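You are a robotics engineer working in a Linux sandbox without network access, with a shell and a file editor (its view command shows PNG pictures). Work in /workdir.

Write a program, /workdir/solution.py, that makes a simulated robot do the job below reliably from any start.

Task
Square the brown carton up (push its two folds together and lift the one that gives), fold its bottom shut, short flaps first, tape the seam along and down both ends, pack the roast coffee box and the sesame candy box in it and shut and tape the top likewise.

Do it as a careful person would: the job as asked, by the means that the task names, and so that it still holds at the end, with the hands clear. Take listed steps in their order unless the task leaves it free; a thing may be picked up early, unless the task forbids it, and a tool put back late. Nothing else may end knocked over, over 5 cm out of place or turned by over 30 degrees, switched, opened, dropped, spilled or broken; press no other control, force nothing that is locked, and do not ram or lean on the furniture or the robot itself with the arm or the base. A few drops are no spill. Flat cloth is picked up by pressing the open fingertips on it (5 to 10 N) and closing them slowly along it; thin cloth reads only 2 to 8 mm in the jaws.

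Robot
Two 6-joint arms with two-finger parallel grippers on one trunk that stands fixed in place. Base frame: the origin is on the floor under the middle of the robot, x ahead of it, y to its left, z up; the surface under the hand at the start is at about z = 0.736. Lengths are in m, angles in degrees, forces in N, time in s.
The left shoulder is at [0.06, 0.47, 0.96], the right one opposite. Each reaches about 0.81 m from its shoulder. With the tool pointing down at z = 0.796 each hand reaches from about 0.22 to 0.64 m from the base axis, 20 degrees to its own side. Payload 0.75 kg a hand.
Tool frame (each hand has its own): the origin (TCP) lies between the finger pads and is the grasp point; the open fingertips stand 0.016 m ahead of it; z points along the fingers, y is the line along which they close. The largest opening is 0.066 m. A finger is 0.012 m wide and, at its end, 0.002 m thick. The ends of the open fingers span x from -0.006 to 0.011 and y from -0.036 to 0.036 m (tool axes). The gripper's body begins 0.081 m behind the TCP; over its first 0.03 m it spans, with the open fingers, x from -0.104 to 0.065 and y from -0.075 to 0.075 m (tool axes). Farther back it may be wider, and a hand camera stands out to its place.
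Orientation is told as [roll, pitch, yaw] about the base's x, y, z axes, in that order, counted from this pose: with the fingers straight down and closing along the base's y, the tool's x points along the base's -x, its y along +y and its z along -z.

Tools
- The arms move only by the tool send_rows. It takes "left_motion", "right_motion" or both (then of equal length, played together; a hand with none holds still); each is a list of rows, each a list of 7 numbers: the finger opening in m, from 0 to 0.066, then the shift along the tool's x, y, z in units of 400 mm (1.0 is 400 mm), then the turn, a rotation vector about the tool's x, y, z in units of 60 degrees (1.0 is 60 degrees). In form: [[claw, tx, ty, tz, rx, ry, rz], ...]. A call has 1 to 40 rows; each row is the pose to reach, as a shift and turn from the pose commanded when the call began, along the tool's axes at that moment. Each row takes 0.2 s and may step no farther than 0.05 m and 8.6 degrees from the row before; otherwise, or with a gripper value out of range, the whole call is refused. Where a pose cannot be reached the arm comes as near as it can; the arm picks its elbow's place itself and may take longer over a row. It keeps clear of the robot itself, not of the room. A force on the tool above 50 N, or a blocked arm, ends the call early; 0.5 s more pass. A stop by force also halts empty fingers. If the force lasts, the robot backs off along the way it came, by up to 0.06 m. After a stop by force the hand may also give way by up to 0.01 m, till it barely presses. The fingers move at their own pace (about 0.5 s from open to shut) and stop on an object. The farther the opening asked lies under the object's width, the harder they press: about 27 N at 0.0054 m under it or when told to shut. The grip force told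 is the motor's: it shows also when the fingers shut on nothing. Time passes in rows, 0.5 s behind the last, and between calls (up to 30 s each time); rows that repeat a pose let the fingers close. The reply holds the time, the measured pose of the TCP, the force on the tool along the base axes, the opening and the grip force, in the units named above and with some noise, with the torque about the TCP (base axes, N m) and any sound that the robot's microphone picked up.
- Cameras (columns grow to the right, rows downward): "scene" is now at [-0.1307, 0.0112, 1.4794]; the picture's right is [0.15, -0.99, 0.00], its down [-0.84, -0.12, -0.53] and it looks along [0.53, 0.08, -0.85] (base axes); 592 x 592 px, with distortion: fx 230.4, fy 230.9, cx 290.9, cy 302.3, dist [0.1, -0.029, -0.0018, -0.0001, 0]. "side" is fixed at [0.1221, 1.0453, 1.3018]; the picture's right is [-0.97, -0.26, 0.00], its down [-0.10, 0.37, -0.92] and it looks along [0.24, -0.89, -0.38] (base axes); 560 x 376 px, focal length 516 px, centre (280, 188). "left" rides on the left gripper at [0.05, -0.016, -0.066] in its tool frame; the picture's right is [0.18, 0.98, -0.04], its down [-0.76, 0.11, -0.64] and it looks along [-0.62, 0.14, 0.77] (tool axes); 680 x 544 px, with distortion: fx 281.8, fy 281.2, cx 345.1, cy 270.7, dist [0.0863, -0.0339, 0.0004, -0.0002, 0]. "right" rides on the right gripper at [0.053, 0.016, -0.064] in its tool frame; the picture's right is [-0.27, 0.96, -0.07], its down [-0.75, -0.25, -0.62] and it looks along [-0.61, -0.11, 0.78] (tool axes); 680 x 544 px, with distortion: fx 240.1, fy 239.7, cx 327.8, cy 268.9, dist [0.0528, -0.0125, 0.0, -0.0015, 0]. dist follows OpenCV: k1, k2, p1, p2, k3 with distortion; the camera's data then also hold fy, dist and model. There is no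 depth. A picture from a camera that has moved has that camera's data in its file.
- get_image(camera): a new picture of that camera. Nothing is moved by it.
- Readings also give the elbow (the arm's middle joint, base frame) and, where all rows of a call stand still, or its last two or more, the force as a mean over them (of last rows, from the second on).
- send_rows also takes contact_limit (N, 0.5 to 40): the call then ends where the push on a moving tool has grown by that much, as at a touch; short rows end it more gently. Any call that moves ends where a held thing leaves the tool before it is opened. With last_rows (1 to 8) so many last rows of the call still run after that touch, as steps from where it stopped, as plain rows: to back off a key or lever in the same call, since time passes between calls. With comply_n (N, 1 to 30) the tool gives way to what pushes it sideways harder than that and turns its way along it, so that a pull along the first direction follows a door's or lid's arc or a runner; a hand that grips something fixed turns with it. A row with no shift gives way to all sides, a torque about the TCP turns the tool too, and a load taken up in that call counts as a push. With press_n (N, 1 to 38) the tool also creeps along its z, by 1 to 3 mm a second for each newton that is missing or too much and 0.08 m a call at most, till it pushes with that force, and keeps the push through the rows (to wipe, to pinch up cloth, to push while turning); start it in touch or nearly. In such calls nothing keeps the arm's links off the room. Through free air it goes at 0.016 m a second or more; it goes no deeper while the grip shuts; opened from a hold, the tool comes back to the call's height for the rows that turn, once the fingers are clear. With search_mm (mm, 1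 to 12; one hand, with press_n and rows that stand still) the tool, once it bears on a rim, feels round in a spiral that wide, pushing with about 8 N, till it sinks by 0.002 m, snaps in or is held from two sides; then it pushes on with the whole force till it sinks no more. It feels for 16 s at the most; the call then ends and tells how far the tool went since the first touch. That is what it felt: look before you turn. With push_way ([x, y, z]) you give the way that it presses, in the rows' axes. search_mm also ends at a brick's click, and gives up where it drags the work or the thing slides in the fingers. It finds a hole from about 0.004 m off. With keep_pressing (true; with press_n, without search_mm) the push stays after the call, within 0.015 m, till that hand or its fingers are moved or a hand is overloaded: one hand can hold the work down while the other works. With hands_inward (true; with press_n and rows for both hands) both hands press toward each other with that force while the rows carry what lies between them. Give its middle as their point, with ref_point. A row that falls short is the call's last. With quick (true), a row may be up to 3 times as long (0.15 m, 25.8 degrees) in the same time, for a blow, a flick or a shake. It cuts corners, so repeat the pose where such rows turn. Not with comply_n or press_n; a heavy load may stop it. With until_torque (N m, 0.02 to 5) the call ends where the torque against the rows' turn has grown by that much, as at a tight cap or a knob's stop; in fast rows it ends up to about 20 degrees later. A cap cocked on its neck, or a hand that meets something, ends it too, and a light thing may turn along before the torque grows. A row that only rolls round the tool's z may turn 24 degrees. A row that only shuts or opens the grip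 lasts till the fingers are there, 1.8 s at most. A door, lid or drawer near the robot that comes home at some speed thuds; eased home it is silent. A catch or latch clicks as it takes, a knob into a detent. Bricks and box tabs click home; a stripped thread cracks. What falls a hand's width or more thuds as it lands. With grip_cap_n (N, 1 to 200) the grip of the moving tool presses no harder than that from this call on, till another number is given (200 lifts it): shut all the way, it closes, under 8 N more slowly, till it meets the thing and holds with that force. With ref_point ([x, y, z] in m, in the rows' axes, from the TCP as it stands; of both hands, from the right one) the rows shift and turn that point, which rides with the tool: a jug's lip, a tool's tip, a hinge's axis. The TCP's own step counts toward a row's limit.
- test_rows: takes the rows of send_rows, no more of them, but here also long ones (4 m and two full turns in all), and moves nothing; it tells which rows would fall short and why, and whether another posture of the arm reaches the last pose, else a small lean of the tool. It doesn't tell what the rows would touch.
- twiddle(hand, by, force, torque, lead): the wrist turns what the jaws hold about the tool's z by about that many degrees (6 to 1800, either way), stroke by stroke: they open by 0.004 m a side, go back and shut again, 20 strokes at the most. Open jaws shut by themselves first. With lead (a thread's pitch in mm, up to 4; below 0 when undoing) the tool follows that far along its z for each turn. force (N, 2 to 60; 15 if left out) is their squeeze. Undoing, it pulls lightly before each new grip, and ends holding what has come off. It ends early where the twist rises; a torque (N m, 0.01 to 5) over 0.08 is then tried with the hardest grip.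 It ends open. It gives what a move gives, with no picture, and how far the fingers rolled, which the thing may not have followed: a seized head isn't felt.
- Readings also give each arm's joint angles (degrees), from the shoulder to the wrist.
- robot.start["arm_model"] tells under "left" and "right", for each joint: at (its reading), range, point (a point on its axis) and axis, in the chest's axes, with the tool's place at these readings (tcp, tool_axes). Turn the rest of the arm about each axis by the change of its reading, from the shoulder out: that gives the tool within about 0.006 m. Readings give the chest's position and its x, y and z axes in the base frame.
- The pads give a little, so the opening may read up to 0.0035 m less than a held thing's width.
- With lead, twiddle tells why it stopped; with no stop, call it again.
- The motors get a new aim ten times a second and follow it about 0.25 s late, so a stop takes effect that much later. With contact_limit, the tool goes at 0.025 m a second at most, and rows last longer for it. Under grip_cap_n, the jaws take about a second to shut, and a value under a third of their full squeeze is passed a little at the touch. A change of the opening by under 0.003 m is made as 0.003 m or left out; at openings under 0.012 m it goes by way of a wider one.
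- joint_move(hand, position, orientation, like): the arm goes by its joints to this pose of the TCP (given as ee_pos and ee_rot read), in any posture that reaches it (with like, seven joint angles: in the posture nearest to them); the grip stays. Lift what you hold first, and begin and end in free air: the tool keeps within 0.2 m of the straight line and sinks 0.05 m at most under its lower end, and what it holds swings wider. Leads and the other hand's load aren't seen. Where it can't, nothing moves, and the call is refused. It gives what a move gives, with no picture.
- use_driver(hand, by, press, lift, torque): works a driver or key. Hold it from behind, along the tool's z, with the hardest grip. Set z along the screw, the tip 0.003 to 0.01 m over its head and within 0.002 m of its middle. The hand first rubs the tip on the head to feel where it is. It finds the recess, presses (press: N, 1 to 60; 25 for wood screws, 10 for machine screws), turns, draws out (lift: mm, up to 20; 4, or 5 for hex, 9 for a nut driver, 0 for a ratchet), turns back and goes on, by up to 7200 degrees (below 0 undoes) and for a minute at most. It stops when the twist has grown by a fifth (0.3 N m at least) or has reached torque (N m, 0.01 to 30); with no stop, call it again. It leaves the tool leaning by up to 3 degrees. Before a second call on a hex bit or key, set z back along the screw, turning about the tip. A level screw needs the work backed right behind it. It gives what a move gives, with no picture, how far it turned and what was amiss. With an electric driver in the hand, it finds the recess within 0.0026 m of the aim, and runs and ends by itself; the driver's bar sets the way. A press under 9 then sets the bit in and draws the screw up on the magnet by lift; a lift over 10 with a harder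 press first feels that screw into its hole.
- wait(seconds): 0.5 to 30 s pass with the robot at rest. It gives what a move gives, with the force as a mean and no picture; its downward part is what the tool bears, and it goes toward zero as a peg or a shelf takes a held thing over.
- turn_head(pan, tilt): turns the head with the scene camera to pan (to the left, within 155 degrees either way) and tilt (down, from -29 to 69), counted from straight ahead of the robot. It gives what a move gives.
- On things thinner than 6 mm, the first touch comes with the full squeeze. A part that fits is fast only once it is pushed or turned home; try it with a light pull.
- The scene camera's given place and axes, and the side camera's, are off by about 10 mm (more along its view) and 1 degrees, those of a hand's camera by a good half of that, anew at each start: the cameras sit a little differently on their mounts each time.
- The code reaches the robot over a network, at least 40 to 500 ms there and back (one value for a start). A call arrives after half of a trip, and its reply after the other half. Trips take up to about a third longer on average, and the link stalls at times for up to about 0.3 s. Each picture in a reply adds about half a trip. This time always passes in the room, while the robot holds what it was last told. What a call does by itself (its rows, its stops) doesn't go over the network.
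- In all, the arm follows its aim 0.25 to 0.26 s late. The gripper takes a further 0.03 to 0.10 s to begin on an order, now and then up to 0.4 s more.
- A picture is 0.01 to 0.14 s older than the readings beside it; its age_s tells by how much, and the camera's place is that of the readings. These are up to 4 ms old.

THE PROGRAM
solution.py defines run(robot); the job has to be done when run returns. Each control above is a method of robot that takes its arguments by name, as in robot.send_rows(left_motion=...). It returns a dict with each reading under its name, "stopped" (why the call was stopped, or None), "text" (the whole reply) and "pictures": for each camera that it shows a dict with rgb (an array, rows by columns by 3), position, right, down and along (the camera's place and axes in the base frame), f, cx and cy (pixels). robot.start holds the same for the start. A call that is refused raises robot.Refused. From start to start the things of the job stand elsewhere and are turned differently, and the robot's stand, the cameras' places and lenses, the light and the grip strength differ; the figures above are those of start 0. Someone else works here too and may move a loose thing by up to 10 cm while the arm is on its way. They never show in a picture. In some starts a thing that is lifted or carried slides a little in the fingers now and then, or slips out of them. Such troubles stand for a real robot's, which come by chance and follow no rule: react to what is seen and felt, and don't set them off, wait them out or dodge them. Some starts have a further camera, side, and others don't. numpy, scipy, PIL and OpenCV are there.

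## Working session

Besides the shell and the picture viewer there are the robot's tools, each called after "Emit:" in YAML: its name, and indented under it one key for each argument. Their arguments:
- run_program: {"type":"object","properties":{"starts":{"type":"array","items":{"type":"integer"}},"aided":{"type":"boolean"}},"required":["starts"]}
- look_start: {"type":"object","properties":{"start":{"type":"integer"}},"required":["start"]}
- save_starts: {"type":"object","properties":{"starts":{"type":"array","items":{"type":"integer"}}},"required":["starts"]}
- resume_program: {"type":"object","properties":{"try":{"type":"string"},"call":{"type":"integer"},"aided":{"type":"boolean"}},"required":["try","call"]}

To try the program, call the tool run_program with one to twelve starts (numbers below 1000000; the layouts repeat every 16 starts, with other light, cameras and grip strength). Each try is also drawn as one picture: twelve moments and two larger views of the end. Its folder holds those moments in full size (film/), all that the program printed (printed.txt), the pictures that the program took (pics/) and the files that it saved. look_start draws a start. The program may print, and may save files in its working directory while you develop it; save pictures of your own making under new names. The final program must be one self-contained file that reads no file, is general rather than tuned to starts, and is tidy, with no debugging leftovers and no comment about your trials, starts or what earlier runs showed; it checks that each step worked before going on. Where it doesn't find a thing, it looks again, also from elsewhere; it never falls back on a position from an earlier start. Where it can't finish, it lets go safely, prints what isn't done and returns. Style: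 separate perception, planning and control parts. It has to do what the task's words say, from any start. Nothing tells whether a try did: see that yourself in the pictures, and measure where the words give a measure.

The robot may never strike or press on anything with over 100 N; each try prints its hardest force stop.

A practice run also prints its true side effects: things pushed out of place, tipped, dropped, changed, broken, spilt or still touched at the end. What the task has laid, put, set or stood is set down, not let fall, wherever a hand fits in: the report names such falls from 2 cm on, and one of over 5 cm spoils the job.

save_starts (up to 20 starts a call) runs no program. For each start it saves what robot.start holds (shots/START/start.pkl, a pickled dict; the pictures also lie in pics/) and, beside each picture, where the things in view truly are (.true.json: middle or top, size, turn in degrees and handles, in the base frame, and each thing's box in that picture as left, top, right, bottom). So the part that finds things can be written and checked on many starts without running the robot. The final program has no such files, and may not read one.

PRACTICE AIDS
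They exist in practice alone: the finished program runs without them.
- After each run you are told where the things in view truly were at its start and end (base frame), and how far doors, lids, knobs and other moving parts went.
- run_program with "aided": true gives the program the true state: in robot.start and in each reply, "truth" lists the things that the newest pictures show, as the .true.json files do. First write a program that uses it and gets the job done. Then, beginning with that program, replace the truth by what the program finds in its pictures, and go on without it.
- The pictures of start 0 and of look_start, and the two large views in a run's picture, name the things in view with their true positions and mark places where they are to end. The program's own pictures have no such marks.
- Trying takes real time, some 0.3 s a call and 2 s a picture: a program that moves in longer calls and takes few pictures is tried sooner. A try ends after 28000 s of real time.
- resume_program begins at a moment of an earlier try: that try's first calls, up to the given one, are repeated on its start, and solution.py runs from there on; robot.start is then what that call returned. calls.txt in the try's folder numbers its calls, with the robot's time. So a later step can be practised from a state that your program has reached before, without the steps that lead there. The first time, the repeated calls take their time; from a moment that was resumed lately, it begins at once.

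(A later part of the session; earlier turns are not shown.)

```bash
cd /workdir && cat src/a_*.py src/f_*.py src/g_*.py
```

```text
import re
from contextlib import suppress
from copy import copy
from dataclasses import dataclass, replace
from itertools import product, takewhile

import cv2
import numpy as np
from scipy.ndimage import gaussian_filter1d, map_coordinates
from scipy.optimize import least_squares
from scipy.spatial.transform import Rotation

# ----------------------------------------------------------------------------
# Geometry: poses are 4x4 matrices, lengths in metres, angles in degrees
# ----------------------------------------------------------------------------

X, Y, Z = np.eye(3)
HANDS = ("left", "right")
TOOL_DOWN = np.diag([-1.0, 1.0, -1.0])


def sin(angle):
    return np.sin(np.radians(angle))


def cos(angle):
    return np.cos(np.radians(angle))


def atan2(y, x):
    return np.degrees(np.arctan2(y, x))


def acos(value):
    return np.degrees(np.arccos(np.clip(value, -1.0, 1.0)))


def wrap(angle, period=360.0):
    return (angle + period / 2) % period - period / 2


def norm(vector):
    return np.linalg.norm(vector, axis=-1)


def unit(vector):
    vector = np.asarray(vector, float)
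    return vector / np.maximum(norm(vector)[..., None], 1e-12)


def pose(position=(0, 0, 0), axes=np.eye(3)):
    matrix = np.eye(4)
    matrix[:3, :3] = axes
    matrix[:3, 3] = position
    return matrix


def shift(x=0.0, y=0.0, z=0.0):
    return pose((x, y, z))


def turn_x(angle):
    c, s = cos(angle), sin(angle)
    return np.array([[1, 0, 0, 0], [0, c, -s, 0], [0, s, c, 0], [0, 0, 0, 1.0]])


def turn_y(angle):
    c, s = cos(angle), sin(angle)
    return np.array([[c, 0, s, 0], [0, 1, 0, 0], [-s, 0, c, 0], [0, 0, 0, 1.0]])


def turn_z(angle):
    c, s = cos(angle), sin(angle)
    return np.array([[c, -s, 0, 0], [s, c, 0, 0], [0, 0, 1, 0], [0, 0, 0, 1.0]])


def twist(values):
    """The pose of a shift (first three values) and a rotation vector (last three)."""
    return pose(values[:3], cv2.Rodrigues(np.radians(np.asarray(values[3:6], float)))[0])


def inverse(matrix):
    axes = matrix[:3, :3].T
    return pose(-axes @ matrix[:3, 3], axes)


def apply(matrix, points):
    return np.asarray(points, float) @ matrix[:3, :3].T + matrix[:3, 3]


def frame(position, z, x=None, y=None):
    """The pose with this z axis whose x (or y) axis is nearest to the given one."""
    z = unit(z)
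    if x is None:
        x = unit(np.cross(y, z))
    y = unit(np.cross(z, x))
    return pose(position, np.c_[np.cross(y, z), y, z])


def rotation_between(a, b):
    """The rotation vector, in world axes, that turns pose a into pose b."""
    return Rotation.from_matrix(b[:3, :3] @ a[:3, :3].T).as_rotvec(degrees=True)


def blend(a, b, share):
    axes = twist(np.r_[0, 0, 0, rotation_between(a, b) * share])[:3, :3] @ a[:3, :3]
    return pose(a[:3, 3] + share * (b[:3, 3] - a[:3, 3]), axes)


def heading(matrix):
    return atan2(matrix[1, 0], matrix[0, 0])


def read_pose(position, angles):
    return pose(position, Rotation.from_euler("xyz", angles, degrees=True).as_matrix() @ TOOL_DOWN)


def told_angles(matrix):
    return Rotation.from_matrix(matrix[:3, :3] @ TOOL_DOWN).as_euler("xyz", degrees=True)


def told_camera(picture):
    u, _, v = np.linalg.svd(np.c_[picture["right"], picture["down"], picture["along"]])
    return pose(picture["position"], u @ v)


class Failure(Exception):
    """A step of the job could not be done."""


class Stopped(Failure):
    """The robot ended a move early."""


# ----------------------------------------------------------------------------
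# Arm model
# ----------------------------------------------------------------------------

class Kinematics:
    """Six-joint arm with a spherical wrist and a camera, with the link lengths that the robot tells."""

    FLANGE = pose(axes=[[0, 0, 1], [0, 1, 0], [-1, 0, 0]])

    def __init__(self, hand, start):
        model = start["arm_model"][hand]
        points = np.array(model["point"])
        self.sign = np.sign(model["axis"][0][2])
        self.shoulder = points[1] + np.round(start["chest position"], 3)
        self.limits = np.delete(np.array(model["range"]), 2, axis=0)
        upper = points[3] - points[1]
        self.upper = norm(upper)
        self.crank = atan2(upper @ np.cross(model["axis"][1], Z), upper[2]) - model["at"][1]
        self.fore = norm(points[5] - points[3])
        self.hand = norm(model["tcp"] - points[5])
        self.mount = inverse(read_pose(start[hand + "_ee_pos"], start[hand + "_ee_rot"])) @ told_camera(start["pictures"][hand])
        self.trunk, self.offsets = np.eye(4), np.zeros(6)

    def corrected(self, trunk, offsets, mount_error):
        other = copy(self)
        other.trunk, other.offsets, other.mount = trunk, offsets, self.mount @ twist(mount_error)
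        return other

    def links(self, q):
        """Frames at the shoulder, the elbow, the wrist (before and after its bend) and the tool."""
        q = q + self.offsets
        shoulder = self.trunk @ pose(self.shoulder) @ turn_z(self.sign * q[0]) @ turn_y(q[1] + self.crank - 90)
        elbow = shoulder @ shift(self.upper) @ turn_y(q[2] - self.crank)
        wrist = elbow @ shift(self.fore) @ turn_x(self.sign * q[3])
        bent = wrist @ turn_y(q[4])
        return shoulder, elbow, wrist, bent, bent @ shift(self.hand) @ turn_x(self.sign * q[5]) @ self.FLANGE

    def tool(self, q):
        return self.links(q)[4]

    def camera(self, q):
        return self.tool(q) @ self.mount

    def margin(self, q):
        """How far the joints are from the ends of their ranges."""
        return min((q - self.limits[:, 0]).min(), (self.limits[:, 1] - q).min())

    def postures(self, tool):
        """Both sets of joint angles for a tool pose, whatever their ranges; none if it is too far."""
        tool = inverse(self.trunk) @ tool
        wrist = tool[:3, 3] - tool[:3, 2] * self.hand - self.shoulder
        span = norm(wrist)
        if span > self.upper + self.fore - 0.002:
            return []
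        waist = atan2(wrist[1], wrist[0])
        lift = acos((self.upper ** 2 + span ** 2 - self.fore ** 2) / (2 * self.upper * span))
        knee = acos((self.upper ** 2 + self.fore ** 2 - span ** 2) / (2 * self.upper * self.fore))
        shoulder = 90 - atan2(wrist[2], norm(wrist[:2])) - lift - self.crank
        elbow = 180 - knee + self.crank
        m = (turn_z(waist) @ turn_y(shoulder + elbow - 90)).T @ tool @ self.FLANGE.T
        roll, bend, spin = atan2(m[1, 0], -m[2, 0]), acos(m[0, 0]), atan2(m[0, 1], m[0, 2])
        return [wrap(np.array([self.sign * waist, shoulder, elbow, self.sign * (roll + flip),
                               bend * cos(flip), self.sign * (spin + flip)]) - self.offsets) for flip in (0, 180)]

    def nearest(self, tool, near):
        return min(self.postures(tool), key=lambda q: np.abs(wrap(q - near)).sum(), default=None)

    def solve(self, tool, near):
        """The joint angles for a tool pose that follow on from given ones, or None."""
        q = self.nearest(tool, near)
        return q if q is not None and self.margin(q) > 1 and np.abs(q - near).max() < 180 else None

    def joint_axes(self, links):
        shoulder, elbow, wrist, bent, _ = links
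        axes = np.array([self.sign * Z, shoulder[:3, 1], shoulder[:3, 1],
                         self.sign * elbow[:3, 0], wrist[:3, 1], self.sign * bent[:3, 0]])
        return axes, np.array([link[:3, 3] for link in (shoulder, shoulder, elbow, wrist, wrist, wrist)])

    def jacobian(self, q):
        links = self.links(q)
        axes, origins = self.joint_axes(links)
        return np.c_[np.cross(axes, links[4][:3, 3] - origins), axes].T

    def weight_torques(self, q):
        links = self.links(q)
        axes, origins = self.joint_axes(links)
        torques = np.zeros(6)
        for joints, mass, middle in ((2, 0.79, apply(links[0], (0.227, 0, 0))),
                                     (3, 0.73, apply(links[1], (0.187, 0, 0))),
                                     (5, 0.72, apply(links[4], (-0.008, 0, -0.1)))):
            lever = np.cross(middle - origins[:joints], -9.81 * mass * Z)
            torques[:joints] += (lever * axes[:joints]).sum(axis=1)
        return torques


# ----------------------------------------------------------------------------
# Planning: where the hands go. On the standing carton x points to its far end, y to its left
# ----------------------------------------------------------------------------

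TIP = 0.016
WORK_HEADING = -25.0
TAIL = 0.043
LEAST_MERIT = -11
GUN_GRIP = frame(GUN_HOLD, (sin(42), 0, -cos(42)), x=X)
GUN_SLIDING_GRIP = frame(GUN_HOLD + (-0.012, 0, 0.006), -Z, x=-X)
PACKING_GRIPS = [(-0.022, 15, 0)]
SHIFTING_GRIPS = list(product((0, -0.025, 0.025), (0, 15, 30, 45, 55), (0, -8, 8)))


def raised(matrix, height):
    return shift(z=height) @ matrix


def backed(tool, distance):
    return tool @ shift(z=-distance)


def fingertips(position, z, x):
    return frame(position, z, x=x) @ shift(-0.0025, 0, -TIP)


def flat_middle(base):
    return base @ shift(WIDTH / 2)


def flat_edge(base, side, along):
    """A place on the flat carton's outline, with y pointing outward; side is that way's angle from the right fold."""
    reach = HALF_TUBE if side % 180 else (LENGTH + WIDTH) / 2
    return flat_middle(base) @ turn_z(side - 90) @ shift(along, reach)


def at_edge(edge, way, along, outward, out=0.0):
    """Shut fingertips beside an edge on the bench; the hand leans so far along the edge and away from it."""
    return leaning(edge, (0, out + 0.003, 0.003), way * along, outward, x=way * X)


def at_left_fold(base, out=0.0, height=0.003, lean=38):
    return base @ fingertips((-LENGTH / 2 - 0.0016 - out, 0, height), (sin(lean), 0, -cos(lean)), -Y)


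def at_right_fold(base, corner, out=0.0, lean=38):
    along, height = LENGTH / 2 + WIDTH * cos(corner) + 0.0016 + out, 0.0028 + (WIDTH + 0.0025) * sin(corner)
    return base @ fingertips((along, 0, height), (-sin(lean), 0, -cos(lean)), -Y)


def pinching(carton, end, lean, along=0.01, height=0.103):
    """The hold on an upright short flap: end is -1 for the near one, and the hand leans toward the left wall."""
    return carton.end_wall(end) @ frame((0, along, height), (0, -sin(lean), -cos(lean)), x=-Y)


def leaning(rim, point, far, left, x=-Y):
    """Fingertips at a point over the carton, the hand leaning so far toward its far end and its left side."""
    return rim @ fingertips(point, (-sin(far) / cos(far), -sin(left) / cos(left), -1), x)


def on_flap(angle, radius, off):
    """How far inward and upward of its hinge a point off a flap's outer face lies."""
    return radius * sin(angle) - off * cos(angle), radius * cos(angle) + off * sin(angle)


def on_near_flap(rim, angle, radius):
    """The left hand's far fingertip on the near flap; its other one ends up outside the wall."""
    inward, up = on_flap(angle, radius, 0.003)
    return leaning(rim, (inward - 0.112, 0.018, up - CARD), -26, 8) @ shift(y=0.027)


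def on_far_flap(rim, angle, radius):
    inward, up = on_flap(angle, radius, 0.003)
    return leaning(rim, (0.112 - inward, -0.005, up - CARD), min(26, angle / 2 + 5), -18) @ shift(y=OPEN / 2)


def on_short_flaps(rim):
    """The open right hand holds the near flap down with one fingertip and the far one with the other finger's side."""
    return leaning(rim, (-0.048, -0.016, -0.008), 24, -14) @ shift(y=-OPEN / 2)


def by_corner(rim, angle, lag=0, gap=CARD):
    """The left hand's hold on the left flap's near corner; opened, it can roll back on its outer fingertip."""
    face = rim @ shift(y=SIDE - CARD / 2) @ turn_x(angle) @ shift(-0.1, CARD / 2, 0.057)
    return face @ turn_x(-lag) @ frame((0, -gap / 2, 0.01), (sin(50), 0, -cos(50)), x=-X)


def by_edge(rim, side, angle):
    """The hold on the free edge of a long flap for the hand on that side."""
    hinge, lean = rim @ shift(-side * 0.04, side * (SIDE - CARD / 2)) @ turn_x(side * angle), 24 if side > 0 else -6
    return hinge @ frame((0, 0, 0.06), (sin(lean), 0, -cos(lean)), x=-X)


def on_right_flap(rim, angle, radius=0.058):
    inward, up = on_flap(angle, radius, 0.003)
    return leaning(rim, (0.005, inward - 0.077, up), 8, -np.clip(90 - angle, 38, 72), x=-X)


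def on_left_flap(rim, height):
    return leaning(rim, (-0.078, 0.026, height + 0.005), -30, 15, x=-X)


def astride_seam(rim, height):
    return leaning(rim, (-0.06, 0, height + 0.005), -35, 0, x=-X)


def beside_seam(rim, height):
    return leaning(rim, (-0.02, 0.06, height), -30, 38, x=-X)


def rolling(rim, along, height, tilt):
    """The gun's pose with its roller at a point over the seam; its handle tilts toward the near end."""
    return rim @ frame((along, 0, height), -Y, x=sin(tilt) * X - cos(tilt) * Z) @ shift(*-ROLLER)


def clamping(foot, side, turn, height, out=0.0):
    """Fingertips on the long walls: the left pair turns the carton about the right ones."""
    if side < 0:
        return foot @ frame((0, -SIDE - out, height - 0.003), Y, x=-Z) @ turn_y(28) @ shift(0.003, 0, -TIP)
    return foot @ shift(z=height) @ turn_y(turn) @ frame((0, SIDE + out, 0), -Y, x=-X) @ shift(-0.001, 0, -TIP)


def box_grip(size, along, tilt, lean):
    """The tool's pose on a box, across its width; it tilts toward the box's x axis."""
    return shift(along, 0, size[2] - 0.008) @ turn_x(lean) @ frame((0, 0, 0), (-sin(tilt), 0, -cos(tilt)), x=X)


def low_spheres(model, tool):
    """The room that an arm takes up while its hand works close over the bench."""
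    return arm_spheres(model.links(model.nearest(tool, PARKED)), 0.0)


class Places:
    """Where the carton is worked on: within easy reach of both hands, well on the bench and clear of the gun."""

    def __init__(self, room, right_model, gun):
        def grazing(base):
            spheres = low_spheres(right_model, at_right_fold(base, 2, 0.015))
            return max(0, (spheres[:, 3] + 0.015 - cuboid_distances(spheres[:, :3], gun_bulk(gun))).max())

        x = 0.385 if Plan.at(room.inside, (0.385, -0.04))[0] > 0.09 else 0.398
        self.opening = min((placed((x + 0.017, y, room.bench, -100)) for y in (0.04, 0.055, 0.07, 0.085)), key=grazing)
        self.squaring, self.sealing, self.turned, self.packing = (
            placed((x, y, room.bench, WORK_HEADING)) for y in (-0.02, -0.06, -0.01, 0.06))
        self.turning = placed((x + 0.016, -0.015, room.bench, -14))


def edge_stance(model, room, things, edges):
    """The best stance, as (merit, the arguments of at_edge), in which a hand can go along with an edge."""
    best = (-np.inf, None)
    for stance in product((1, -1), (0, 20, 38), (25, 42, 5, -12)):
        merit = -0.05 * abs(stance[2] - 25) - 0.03 * stance[1]
        tools = [at_edge(edge, *stance, out=0.008) for edge in edges]
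        path = merit > best[0] and best_path(model, [raised(tools[0], 0.07), *tools, raised(tools[-1], 0.05)], PARKED)
        if path and all(q[2] > 25 and abs(q[4]) > 12 and model.margin(q) > 6 for q in path):
            spheres = np.array([arm_spheres(model.links(q), 0.0) for q in path])
< truncated lines 386-430 >
...de the work places and pointing at the left shoulder; the roomiest come first."""
    low_hands = at_left_fold(places.opening, 0.03, lean=44), clamping(places.turning, 1, 180, 0.08, 0.03)
    busy, scored = np.vstack([low_spheres(left_model, tool) for tool in low_hands]), []
    carton = Carton(raised(places.packing, HALF_SHUT), lower=90).shape()
    for x, y in np.mgrid[0.29:0.62:0.015, 0.27:0.56:0.015].reshape(2, -1).T:
        base = placed((x, y, room.bench, atan2(left_model.shoulder[1] - y, left_model.shoulder[0] - x)))
        solids = replace(box, base=base).shape()
        rim = apply(base, [(along, across, 0.02) for along in (-0.065, 0, 0.065) for across in (-0.03, 0.03)])
        gaps = [Plan.at(room.inside, rim).min() + 0.015, Plan.at(room.clear, rim).min() - 0.04,
                (cuboid_distances(busy[:, :3], solids) - busy[:, 3]).min(),
                cuboid_distances(rim, others).min() - 0.03, cuboid_distances(rim, carton).min() - 0.06]
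        scored.append((min(*gaps, 0.035) - 0.01 * x, base))
    return [base for score, base in sorted(scored, key=lambda item: -item[0]) if score > 0]


def relay_places(room, left_model, box, others):
    """Poses for a box, between the arms, at which the left hand can take it."""
    for x, y, turn in product(np.arange(0.32, 0.52, 0.04), np.arange(0.16, -0.05, -0.04), (0, -30, 30, -60, 60, 90)):
        base = placed((x, y, room.bench, turn + atan2(left_model.shoulder[1] - y, left_model.shoulder[0] - x)))
        rim = apply(base, [(along, across, 0.005) for along in (-0.065, 0, 0.065) for across in (-0.03, 0.03)])
        if min(Plan.at(room.inside, rim).min(), Plan.at(room.clear, rim).min(), cuboid_distances(rim, others).min()) > 0.015:
            if box_grasps(left_model, replace(box, base=base), lambda spheres: room.clearances(spheres, others), PACKING_GRIPS):
                yield from (base, base @ turn_z(180))


def box_grasps(model, box, clearances, grips):
    """Ways to take a box, as (merit, the box with its x axis toward the hand's tilt, grip); the best come first."""
    grasps = []
    for turn, (along, tilt, lean) in product((0, 180), grips):
        turned, grip = replace(box, base=box.base @ turn_z(turn)), box_grip(box.size, along, tilt, lean)
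        tool = turned.base @ grip
        path = best_path(model, [backed(tool, 0.09), tool, raised(tool, 0.04)], PARKED)
        if path and min(q[2] for q in path) > 22:
            gap = min(clearances(arm_spheres(model.links(q), OPEN)).min() for q in path)
            merit = 600 * min(gap, 0.012) - 0.1 * abs(tilt - 15) - abs(lean) - 100 * abs(along) - 0.03 * abs(path[-1][5])
            if gap > -0.008:
                grasps.append((merit, turned, grip))
    return sorted(grasps, key=lambda grasp: -grasp[0])


# ----------------------------------------------------------------------------
# Control: the soft joints are led ahead by what their load and friction take
# ----------------------------------------------------------------------------

@dataclass
class Move:
    arm: "Arm"
    poses: list
    grip: float
    push: np.ndarray


@dataclass
class Cargo:
    """What a hand carries, in its tool frame: its bulk, its upper side, its weight, and where it presses."""

    spheres: np.ndarray
    top: tuple = (0, 0, 0)
    weight: float = 0.0
    middle: tuple = (0, 0, 0)
    nose: tuple = (0, 0, 0)


class Arm:
    """What an arm reads, where it is meant to be, and what it has been told so as to get there."""

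    GIVE = np.array([0.9, 0.3, 0.3, 1.1, 0.5, 4.0])
    SAG = np.array([0.75, 0.165, 0.2, 0.8, 0.35, 2.5])
    FRICTION = np.array([0.25, 0.06, 0.28, 0.15, 0.1, 0.37])
    LOAD_FRICTION = np.array([0.1, 0.107, 0.11, 0.15, 0.05, 0.0])
    NOTHING = Cargo(np.zeros((0, 4)))
    EMPTY_GAP = 0.0012

    def __init__(self, name, start):
        self.name = name
        self.told = self.model = Kinematics(name, start)
        self.cargo = self.NOTHING
        self.read(start)
        self.grip = min(self.gap, OPEN)
        self.stay()

    def read(self, reply):
        self.q = np.delete(reply[self.name + "_joint angles"], 2)
        self.gap = reply[self.name + "_finger_gap"]

    def stopped(self):
        """After a stop the robot orders about what holds the arm where it is; later rows count from there."""
        order = self.q - self.SAG * self.told.weight_torques(self.q)
        self.sent, self.adrift = self.told.tool(order), True
        return order

    def stay(self):
        self.aim_q, self.order_q = self.q, self.stopped()
        self.push, self.bias, self.way = np.zeros(3), np.zeros(6), np.zeros(6)

    @property
    def pose(self):
        return self.model.tool(self.q)

    @property
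    def aim(self):
        return self.model.tool(self.aim_q)

    @property
    def lag(self):
        return (self.aim - self.pose)[:3, 3]

    @property
    def holds(self):
        return self.grip == 0 and self.gap > self.EMPTY_GAP

    def spheres(self, q):
        links = self.model.links(q)
        carried = np.c_[apply(links[4], self.cargo.spheres[:, :3]), self.cargo.spheres[:, 3]]
        return np.r_[arm_spheres(links, self.grip), carried]

    def to(self, *poses, grip=None, push=None):
        """A move through these poses; the opening and the force to push with stay unless given."""
        return Move(self, list(poses) or [self.aim], self.grip if grip is None else grip,
                    self.push if push is None else push * np.ones(3))

    def lead(self, q, push):
        """Sets the joint angles to order so that the arm comes to rest at q, pushing."""
        jacobian = self.told.jacobian(q)
        self.way = np.clip(self.way + (q - self.aim_q + self.SAG * ((push - self.push) @ jacobian[:3])) / 0.15, -1, 1)
        axes, weight = self.told.tool(q)[:3, :3], -self.cargo.weight * Z
        wrench = np.r_[weight - push, np.cross(axes @ self.cargo.middle, weight) - np.cross(axes @ self.cargo.nose, push)]
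        load = self.told.weight_torques(q) + wrench @ jacobian
        self.aim_q, self.push = q, push
        self.order_q = q - self.SAG * load + (self.FRICTION + self.LOAD_FRICTION * abs(load)) * self.way + self.bias

    def force_of(self, bias):
        return np.linalg.lstsq(self.told.jacobian(self.q)[:3].T, bias / self.GIVE, rcond=None)[0]

    def insist(self, most):
        """Leads further by what the joints fell short, up to so many newtons."""
        bias = self.bias + 0.8 * (self.aim_q - self.q)
        self.bias = bias * min(1, most / (norm(self.force_of(bias)) + 1e-9))

    def ease(self, keep_force=False):
        self.push = self.push + keep_force * self.force_of(self.bias)
        self.bias = np.zeros(6)


class Rig:
    """Both arms and the cameras."""

    MOST_ROWS = 40

    def __init__(self, robot):
        self.robot = robot
        self.left, self.right = self.arms = [Arm(name, robot.start) for name in HANDS]
        self.heard = ""

    def other(self, arm):
        return self.right if arm is self.left else self.left

    def call(self, name, **arguments):
        reply = getattr(self.robot, name)(**arguments)
        self.heard += " " + str(reply.get("heard") or "")
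        if "left_ee_pos" in reply:
            for arm in self.arms:
                arm.read(reply)
        return reply

    def halt(self, reason, moving):
        """After a stop the arms that moved stay where they are, and the other one takes up its hold again."""
        for arm in self.arms:
            if arm in moving or arm.name + " hand" in reason:
                arm.stay()
        if self.send(self.resumed({})):
            for arm in self.arms:
                arm.stay()
        raise Stopped(reason)

    def listen(self):
        """What has been heard since the last time of asking."""
        heard, self.heard = self.heard, ""
        return heard

    def picture(self, camera):
        return self.call("get_image", camera=camera)["pictures"][camera]

    def wait(self, seconds):
        self.call("wait", seconds=seconds)

    def anchor(self, arm):
        """Gives the arm its order anew as an absolute one, so that later rows count from a known pose."""
        tool = arm.told.tool(arm.order_q)
        with suppress(self.robot.Refused):
            reply = self.call("joint_move", hand=arm.name, position=tool[:3, 3].tolist(),
                              orientation=told_angles(tool).tolist(), like=np.insert(arm.order_q, 2, 0).tolist())
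            arm.sent, arm.adrift = tool, False
            if reply["stopped"]:
                self.halt(reply["stopped"], [arm])

    def send(self, orders, **options):
        """Sends each arm its list of (pose, opening), and tells why the robot stopped, if it did."""
        motions = {}
        for arm, rows in orders.items():
            steps = [(inverse(arm.sent) @ tool, grip) for tool, grip in rows]
            motions[arm.name + "_motion"] = [
                np.r_[grip, step[:3, 3] / 0.4, rotation_between(np.eye(4), step) / 60].tolist() for step, grip in steps]
        try:
            reply = self.call("send_rows", **motions, **options)
        except self.robot.Refused as refusal:
            for arm in orders:
                arm.aim_q = arm.order_q = arm.q
            raise Stopped(str(refusal)) from refusal
        for arm, rows in orders.items():
            arm.sent, arm.grip = rows[-1]
        if "out of reach" in reply["text"] and not reply["stopped"]:
            for arm in orders:
                arm.stay()
            raise Stopped("a pose was out of reach")
        return reply["stopped"]

    def perform(self, orders, **options):
        """Sends lists of any length. A stop because open or empty fingers came off something is passed over."""
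        while any(orders.values()):
            holding = [arm for arm, rows in orders.items() if arm.holds and rows[-1][1] == 0]
            stop = self.send({arm: rows[:self.MOST_ROWS] for arm, rows in orders.items()}, **options)
            parted = re.search(r"row (\d+).*held thing left", stop or "")
            if not stop:
                orders = {arm: rows[self.MOST_ROWS:] for arm, rows in orders.items()}
            elif parted and all(self.other(arm).name + " hand" in stop for arm in holding):
                orders, options = self.resumed({arm: rows[int(parted[1]) - 1:] for arm, rows in orders.items()}), {}
            else:
                self.halt(stop, orders)

    def resumed(self, orders):
        """What is left of stopped orders, with a lead-in from where both hands have come to rest."""
        orders = {arm: orders.get(arm) or [(arm.sent, arm.grip)] for arm in self.arms}
        for arm in self.arms:
            arm.stopped()
        count = max(steps_between(arm.sent, rows[0][0], 0.03, 6) for arm, rows in orders.items())
        return {arm: [(blend(arm.sent, rows[0][0], step / count), rows[0][1]) for step in range(1, count)]
                + padded(rows, max(map(len, orders.values()))) for arm, rows in orders.items()}

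    def play(self, tracks, **options):
        """Leads each arm through its list of (joint angles, opening, push), all of one length."""
        orders = {arm: [] for arm in tracks}
        for points in zip(*tracks.values()):
            starts = [arm.order_q for arm in tracks]
            for arm, (q, _, push) in zip(tracks, points):
                arm.lead(q, push)
            count = max(rows_between(arm.told, start, arm.order_q) for arm, start in zip(tracks, starts))
            for arm, start, (_, grip, _) in zip(tracks, starts, points):
                orders[arm] += [(arm.told.tool(q), grip) for q in np.linspace(start, arm.order_q, count + 1)[1:]]
        self.perform(orders, **options)

    def move(self, *moves, speed=0.1, turn=25, hold=0, **options):
        """Takes the hands together along straight lines; hold adds rows at the end, for the fingers."""
        legs = max(len(move.poses) for move in moves)
        ways = [padded([move.arm.aim] + move.poses, legs + 1) for move in moves]
        counts = [max(steps_between(way[leg], way[leg + 1], speed * ROW_TIME, turn * ROW_TIME) for way in ways)
                  for leg in range(legs)]
        ramp = max(1, *(int(norm(move.push - move.arm.push) / 3) for move in moves))
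        tracks = {}
        for move, way in zip(moves, ways):
            arm = move.arm
            path = follow(arm.model, arm.aim_q, way, counts)
            if path is None:
                raise Failure(f"the {arm.name} hand cannot reach {way[-1][:3, 3].round(2)}")
            tracks[arm] = [(q, move.grip, arm.push + (move.push - arm.push) * min(1, row / ramp))
                           for row, q in enumerate(padded(path, max(len(path), ramp) + hold), 1)]
        self.play(tracks, **options)

    def steer(self, *moves, most=8, again=0, speed=0.05):
        """Like move, but makes up after each pose for what the hands were pushed aside."""
        legs = max(len(move.poses) for move in moves) + again
        for leg in range(legs):
            self.move(*(replace(move, poses=[padded(move.poses, legs)[leg]]) for move in moves), speed=speed)
            for move in moves:
                move.arm.insist(most)

    def reach_down(self, arm, tool):
        """Takes open fingers round a thing, feeling whether they come down on it."""
        for short in (0.012, 0):
            self.move(arm.to(backed(tool, short)), speed=0.05, contact_limit=35)
            if norm(arm.lag) > 0.009:
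                raise Stopped("the fingers came down on something")

    def swing(self, arm, path, grip=None):
        """Takes one arm through a list of joint angles, with a pause at each so that it cuts no corner."""
        self.play({arm: [(q, arm.grip if grip is None else grip, np.zeros(3)) for q in np.repeat(path, 2, axis=0)]})
        if arm.adrift:
            self.anchor(arm)


class Sight:
    """Takes pictures and turns them into views, with the cameras where the calibration puts them."""

    def __init__(self, rig):
        self.rig, self.scene_camera = rig, None
        self.whites = {name: [] for name in ("scene", *HANDS)}

    def shot(self, arm=None):
        name = arm.name if arm else "scene"
        picture = self.rig.picture(name)
        camera, q = told_camera(picture), None
        if arm:
            q = arm.told.nearest(camera @ inverse(arm.told.mount), arm.q)
            q = arm.q if q is None else q
            camera = arm.model.camera(q)
        elif self.scene_camera is not None:
            camera = self.scene_camera
        whites = self.whites[name]
        view = View(picture, camera, np.median(whites, axis=0) if len(whites) > 2 else None)
        whites.append(view.white)
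        view.hide(np.vstack([arm_spheres(each.model.links(each.q), each.gap) for each in self.rig.arms]))
        return name, q, view

    def look(self, *arms):
        """Views from the head and from these hands."""
        self.rig.wait(0.5)
        return [self.shot(arm)[2] for arm in (None, *arms)]
```

```bash
cd /workdir && sed -n 305,408p src/h_job.py; echo ------; sed -n 155,206p src/f_poses.py
```

```text
        self.pinch(left)
        rig.move(right.to(push=0))
        outward = carton.middle[:3, 0]
        rig.move(right.to(shift(*0.04 * outward + 0.01 * Z) @ right.aim, shift(*0.13 * outward + 0.1 * Z) @ right.aim), speed=0.08)
        self.park(right)
        rig.move(left.to(*way), speed=0.08)
        guess = Carton(raised(last, 0.03) @ inverse(Carton(np.eye(4), 66).end_wall(-1)), 66)
        hanging = self.see_carton(guess, HANGING_SPREAD, resting=False)
        goal = replace(goal, corner=hanging.corner)
        down = goal.middle @ inverse(hanging.middle) @ left.pose
        rig.move(left.to(raised(down, 0.02)), speed=0.06)
        rig.move(left.to(down), speed=0.03)
        rig.move(left.to(grip=0.035), hold=2)
        rig.move(left.to(raised(down, 0.06)))
        self.see_carton(goal, STANDING_SPREAD)

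    def pinch(self, *arms):
        for arm in arms:
            arm.ease()
        self.rig.move(*(arm.to(grip=0) for arm in arms), hold=2)
        require(all(arm.holds and arm.gap < 2 * CARD for arm in arms), "the fingers missed a flap")

    def take_flaps(self, spread, ways):
        """Pinches flaps; ways gives, for each arm, the hold and the poses after it as a function of the carton."""
        for _ in range(3):
            expected = self.carton
            for arm, way in ways.items():
                self.travel(arm, backed(way(expected)[0], 0.065), *way(expected), grip=0.045)
            carton = self.see_carton(expected, spread, *ways)
            holds = {arm: way(carton)[0] for arm, way in ways.items()}
            if all(close_to(hold, ways[arm](expected)[0], 0.025, 15) for arm, hold in holds.items()):
                self.rig.steer(*(arm.to(backed(hold, 0.045), hold) for arm, hold in holds.items()), most=2, speed=0.08)
                return self.pinch(*ways)
        raise Failure("the carton does not stay in its place")

    def square_up(self):
        """Bends the corners past square until they no longer spring back; the left hand keeps its hold."""
        rig, left, right = self.rig, self.left, self.right
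        holds = {left: lambda carton: pinching(carton, -1, 6), right: lambda carton: pinching(carton, 1, -25)}

        def carry(*stages):
            cartons = [Carton(raised(self.places.squaring, HALF_TUBE + lift) @ turn_z(turn), corner) for turn, corner, lift in stages]
            rig.move(*(arm.to(*map(hold, cartons)) for arm, hold in holds.items()), speed=0.08)
            return cartons[-1]

        for corner in (148, 160, 168):
            self.take_flaps(STANDING_SPREAD, {left: lambda carton: [holds[left](carton)],
                                              right: lambda carton: [holds[right](carton)]})
            carry((-35, 100, 0.004), (-60, 125, 0.004), (-70, corner, 0.004))
            rig.wait(15)
            goal = carry((-60, 125, 0.004), (-35, 100, 0.004), (0, 90, 0.004), (0, 90, 0))
            rig.move(left.to(grip=0.04), right.to(grip=0.04), hold=2)
            rig.move(left.to(backed(left.aim, 0.07)), right.to(backed(right.aim, 0.075)))
            if abs(self.see_carton(goal, STANDING_SPREAD).corner - 90) < 5:
                return
        raise Failure("the carton does not stay square")

    # Folding

    def splay(self, place):
        """Brings the carton to a place by its long flaps, and bends them outward so that a hand gets in."""
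        rig, left, right = self.rig, self.left, self.right
        goal = Carton(place, upper=(*self.carton.upper[:2], -47, -12), lower=self.carton.lower).resting(self.room.bench)

        def way(side, angle):
            return lambda carton: [by_edge(carton.rim, side, carton.upper[2 + (side > 0)]), by_edge(goal.rim, side, angle)]

        def bend(*angles):
            rig.move(left.to(*(by_edge(goal.rim, 1, angle / 3) for angle in angles)),
                     right.to(*(by_edge(goal.rim, -1, angle) for angle in angles)), speed=0.08)

        self.take_flaps(OPEN_SPREAD, {left: way(1, -15), right: way(-1, -47)})
        if self.carton.upper[2] > -42:
            bend(-45, -65, -84)
            rig.wait(10)
            bend(-65)
        bend(-47)
        rig.move(left.to(grip=0.03), right.to(grip=0.03), hold=2)
        rig.move(left.to(backed(left.aim, 0.07)), right.to(backed(right.aim, 0.08)))
        require(self.see_carton(goal, OPEN_SPREAD).upper[2] < -33, "the long flap does not stay aside")

    def fold_short_flaps(self):
        """Ends with the open right hand holding both of them down."""
        rig, left, right = self.rig, self.left, self.right
        self.take_flaps(OPEN_SPREAD, {right: lambda carton: [pinching(carton, 1, -25, 0)]})
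        rig.move(right.to(push=-10 * Z))
        rim = self.carton.rim
        self.travel(left, raised(on_near_flap(rim, -25, 0.06), 0.05), on_near_flap(rim, 99, 0.044), grip=0.052)
        rig.move(left.to(on_near_flap(rim, -12, 0.055)))
        rig.steer(left.to(*(on_near_flap(rim, angle, 0.055 - angle / 9000) for angle in (10, 30, 50, 70, 86, 99))), again=1)
        left.ease(keep_force=True)
        rig.move(right.to(push=0))
        rig.move(right.to(grip=0.02), hold=1)
        rig.move(right.to(on_far_flap(rim, -10, 0.055), grip=OPEN), speed=0.05)
        rig.steer(right.to(*(on_far_flap(rim, angle, 0.055 - angle / 12000) for angle in (10, 30, 50, 70, 90, 100))), left.to())
        rig.steer(right.to(on_far_flap(rim, 98, 0.075), on_short_flaps(rim)), left.to(), speed=0.04, again=1)
        left.ease()
        rig.move(left.to(grip=0.06))
        rig.move(left.to(raised(left.aim, 0.05), leaning(rim, (-0.13, 0.05, 0.13), -26, 10), push=0), speed=0.08)
        rig.steer(right.to(), most=16, again=2)
        self.carton = replace(self.carton, upper=(96, 96, *self.carton.upper[2:]))

    def fold_long_flaps(self):
        """Ends with the open left hand astride the seam, holding both of them down."""
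------
        tools = [at_edge(edge, *stance, out=0.008) for edge in edges]
        path = merit > best[0] and best_path(model, [raised(tools[0], 0.07), *tools, raised(tools[-1], 0.05)], PARKED)
        if path and all(q[2] > 25 and abs(q[4]) > 12 and model.margin(q) > 6 for q in path):
            spheres = np.array([arm_spheres(model.links(q), 0.0) for q in path])
            fingers, rest = (part.reshape(-1, 4) for part in np.split(spheres, [FINGER_SPHERES], axis=1))
            gap = min(room.clearances(rest, things).min(), Plan.at(room.clear, fingers).min(),
                      Plan.at(room.inside, edges[0][:3, 3])[0] - 0.01,
                      (cuboid_distances(fingers[:, :3], things) - fingers[:, 3]).min())
            best = max(best, (merit + 400 * min(gap - 0.008, 0), stance), key=lambda pair: pair[0])
    return best


def flat_way(start, way, turn):
    """The flat carton's poses as it is shifted and turned about its middle."""
    return [shift(*way * min(1, 1.5 * share)) @ flat_middle(start) @ turn_z(turn * share) @ shift(-WIDTH / 2)
            for share in np.linspace(0, 1, 4)]


def sliding_plan(models, room, things, start, goal):
    """How the hands slide the flat carton between them, all or part of its way: (edges, stance) for each."""
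    way, turn = (flat_middle(goal) - flat_middle(start))[:3, 3], wrap(heading(goal) - heading(start))
    sides = sorted((0, 90, 180, 270), key=lambda side: -sin(heading(start) + side + turn / 4))[:2]
    best, plan = LEAST_MERIT, None
    for (shifted, turned), side, along in product(((1, 1), (1, 0.5), (0.5, 0.25)), sides, (0, -0.04, 0.04, -0.09, 0.09)):
        if best > -2 - 4 * (1 - turned):
            break
        bases = flat_way(start, way * shifted, turn * turned)
        ways = [[flat_edge(base, side + flip, along * cos(flip)) for base in bases] for flip in (0, 180)]
        merits, stances = zip(*(edge_stance(model, room, things, edges) for model, edges in zip(models.values(), ways)))
        if min(merits) - 4 * (1 - turned) > best:
            best, plan = min(merits) - 4 * (1 - turned), dict(zip(models, zip(ways, stances)))
    return plan


def pushing_plan(models, room, things, start, goal):
    """How one hand pushes the flat carton a little nearer to its goal."""
    way = (flat_middle(goal) - flat_middle(start))[:3, 3]
    outward = {side: flat_edge(start, side, 0)[:3, 1] for side in (0, 90, 180, 270)}
    for side, (hand, model) in product(sorted(outward, key=lambda side: outward[side] @ way)[:2], models.items()):
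        push = outward[side] * np.clip(outward[side] @ way, -0.08, -0.02)
        edges = [flat_edge(base, side, 0) for base in flat_way(start, push, 0)]
        merit, stance = edge_stance(model, room, things, edges)
        if merit > LEAST_MERIT:
            return {hand: (edges, stance)}
    return None


def parking_places(room, left_model, places, box, others):
    """Poses for a box, beside the work places and pointing at the left shoulder; the roomiest come first."""
    low_hands = at_left_fold(places.opening, 0.03, lean=44), clamping(places.turning, 1, 180, 0.08, 0.03)
    busy, scored = np.vstack([low_spheres(left_model, tool) for tool in low_hands]), []
    carton = Carton(raised(places.packing, HALF_SHUT), lower=90).shape()
```

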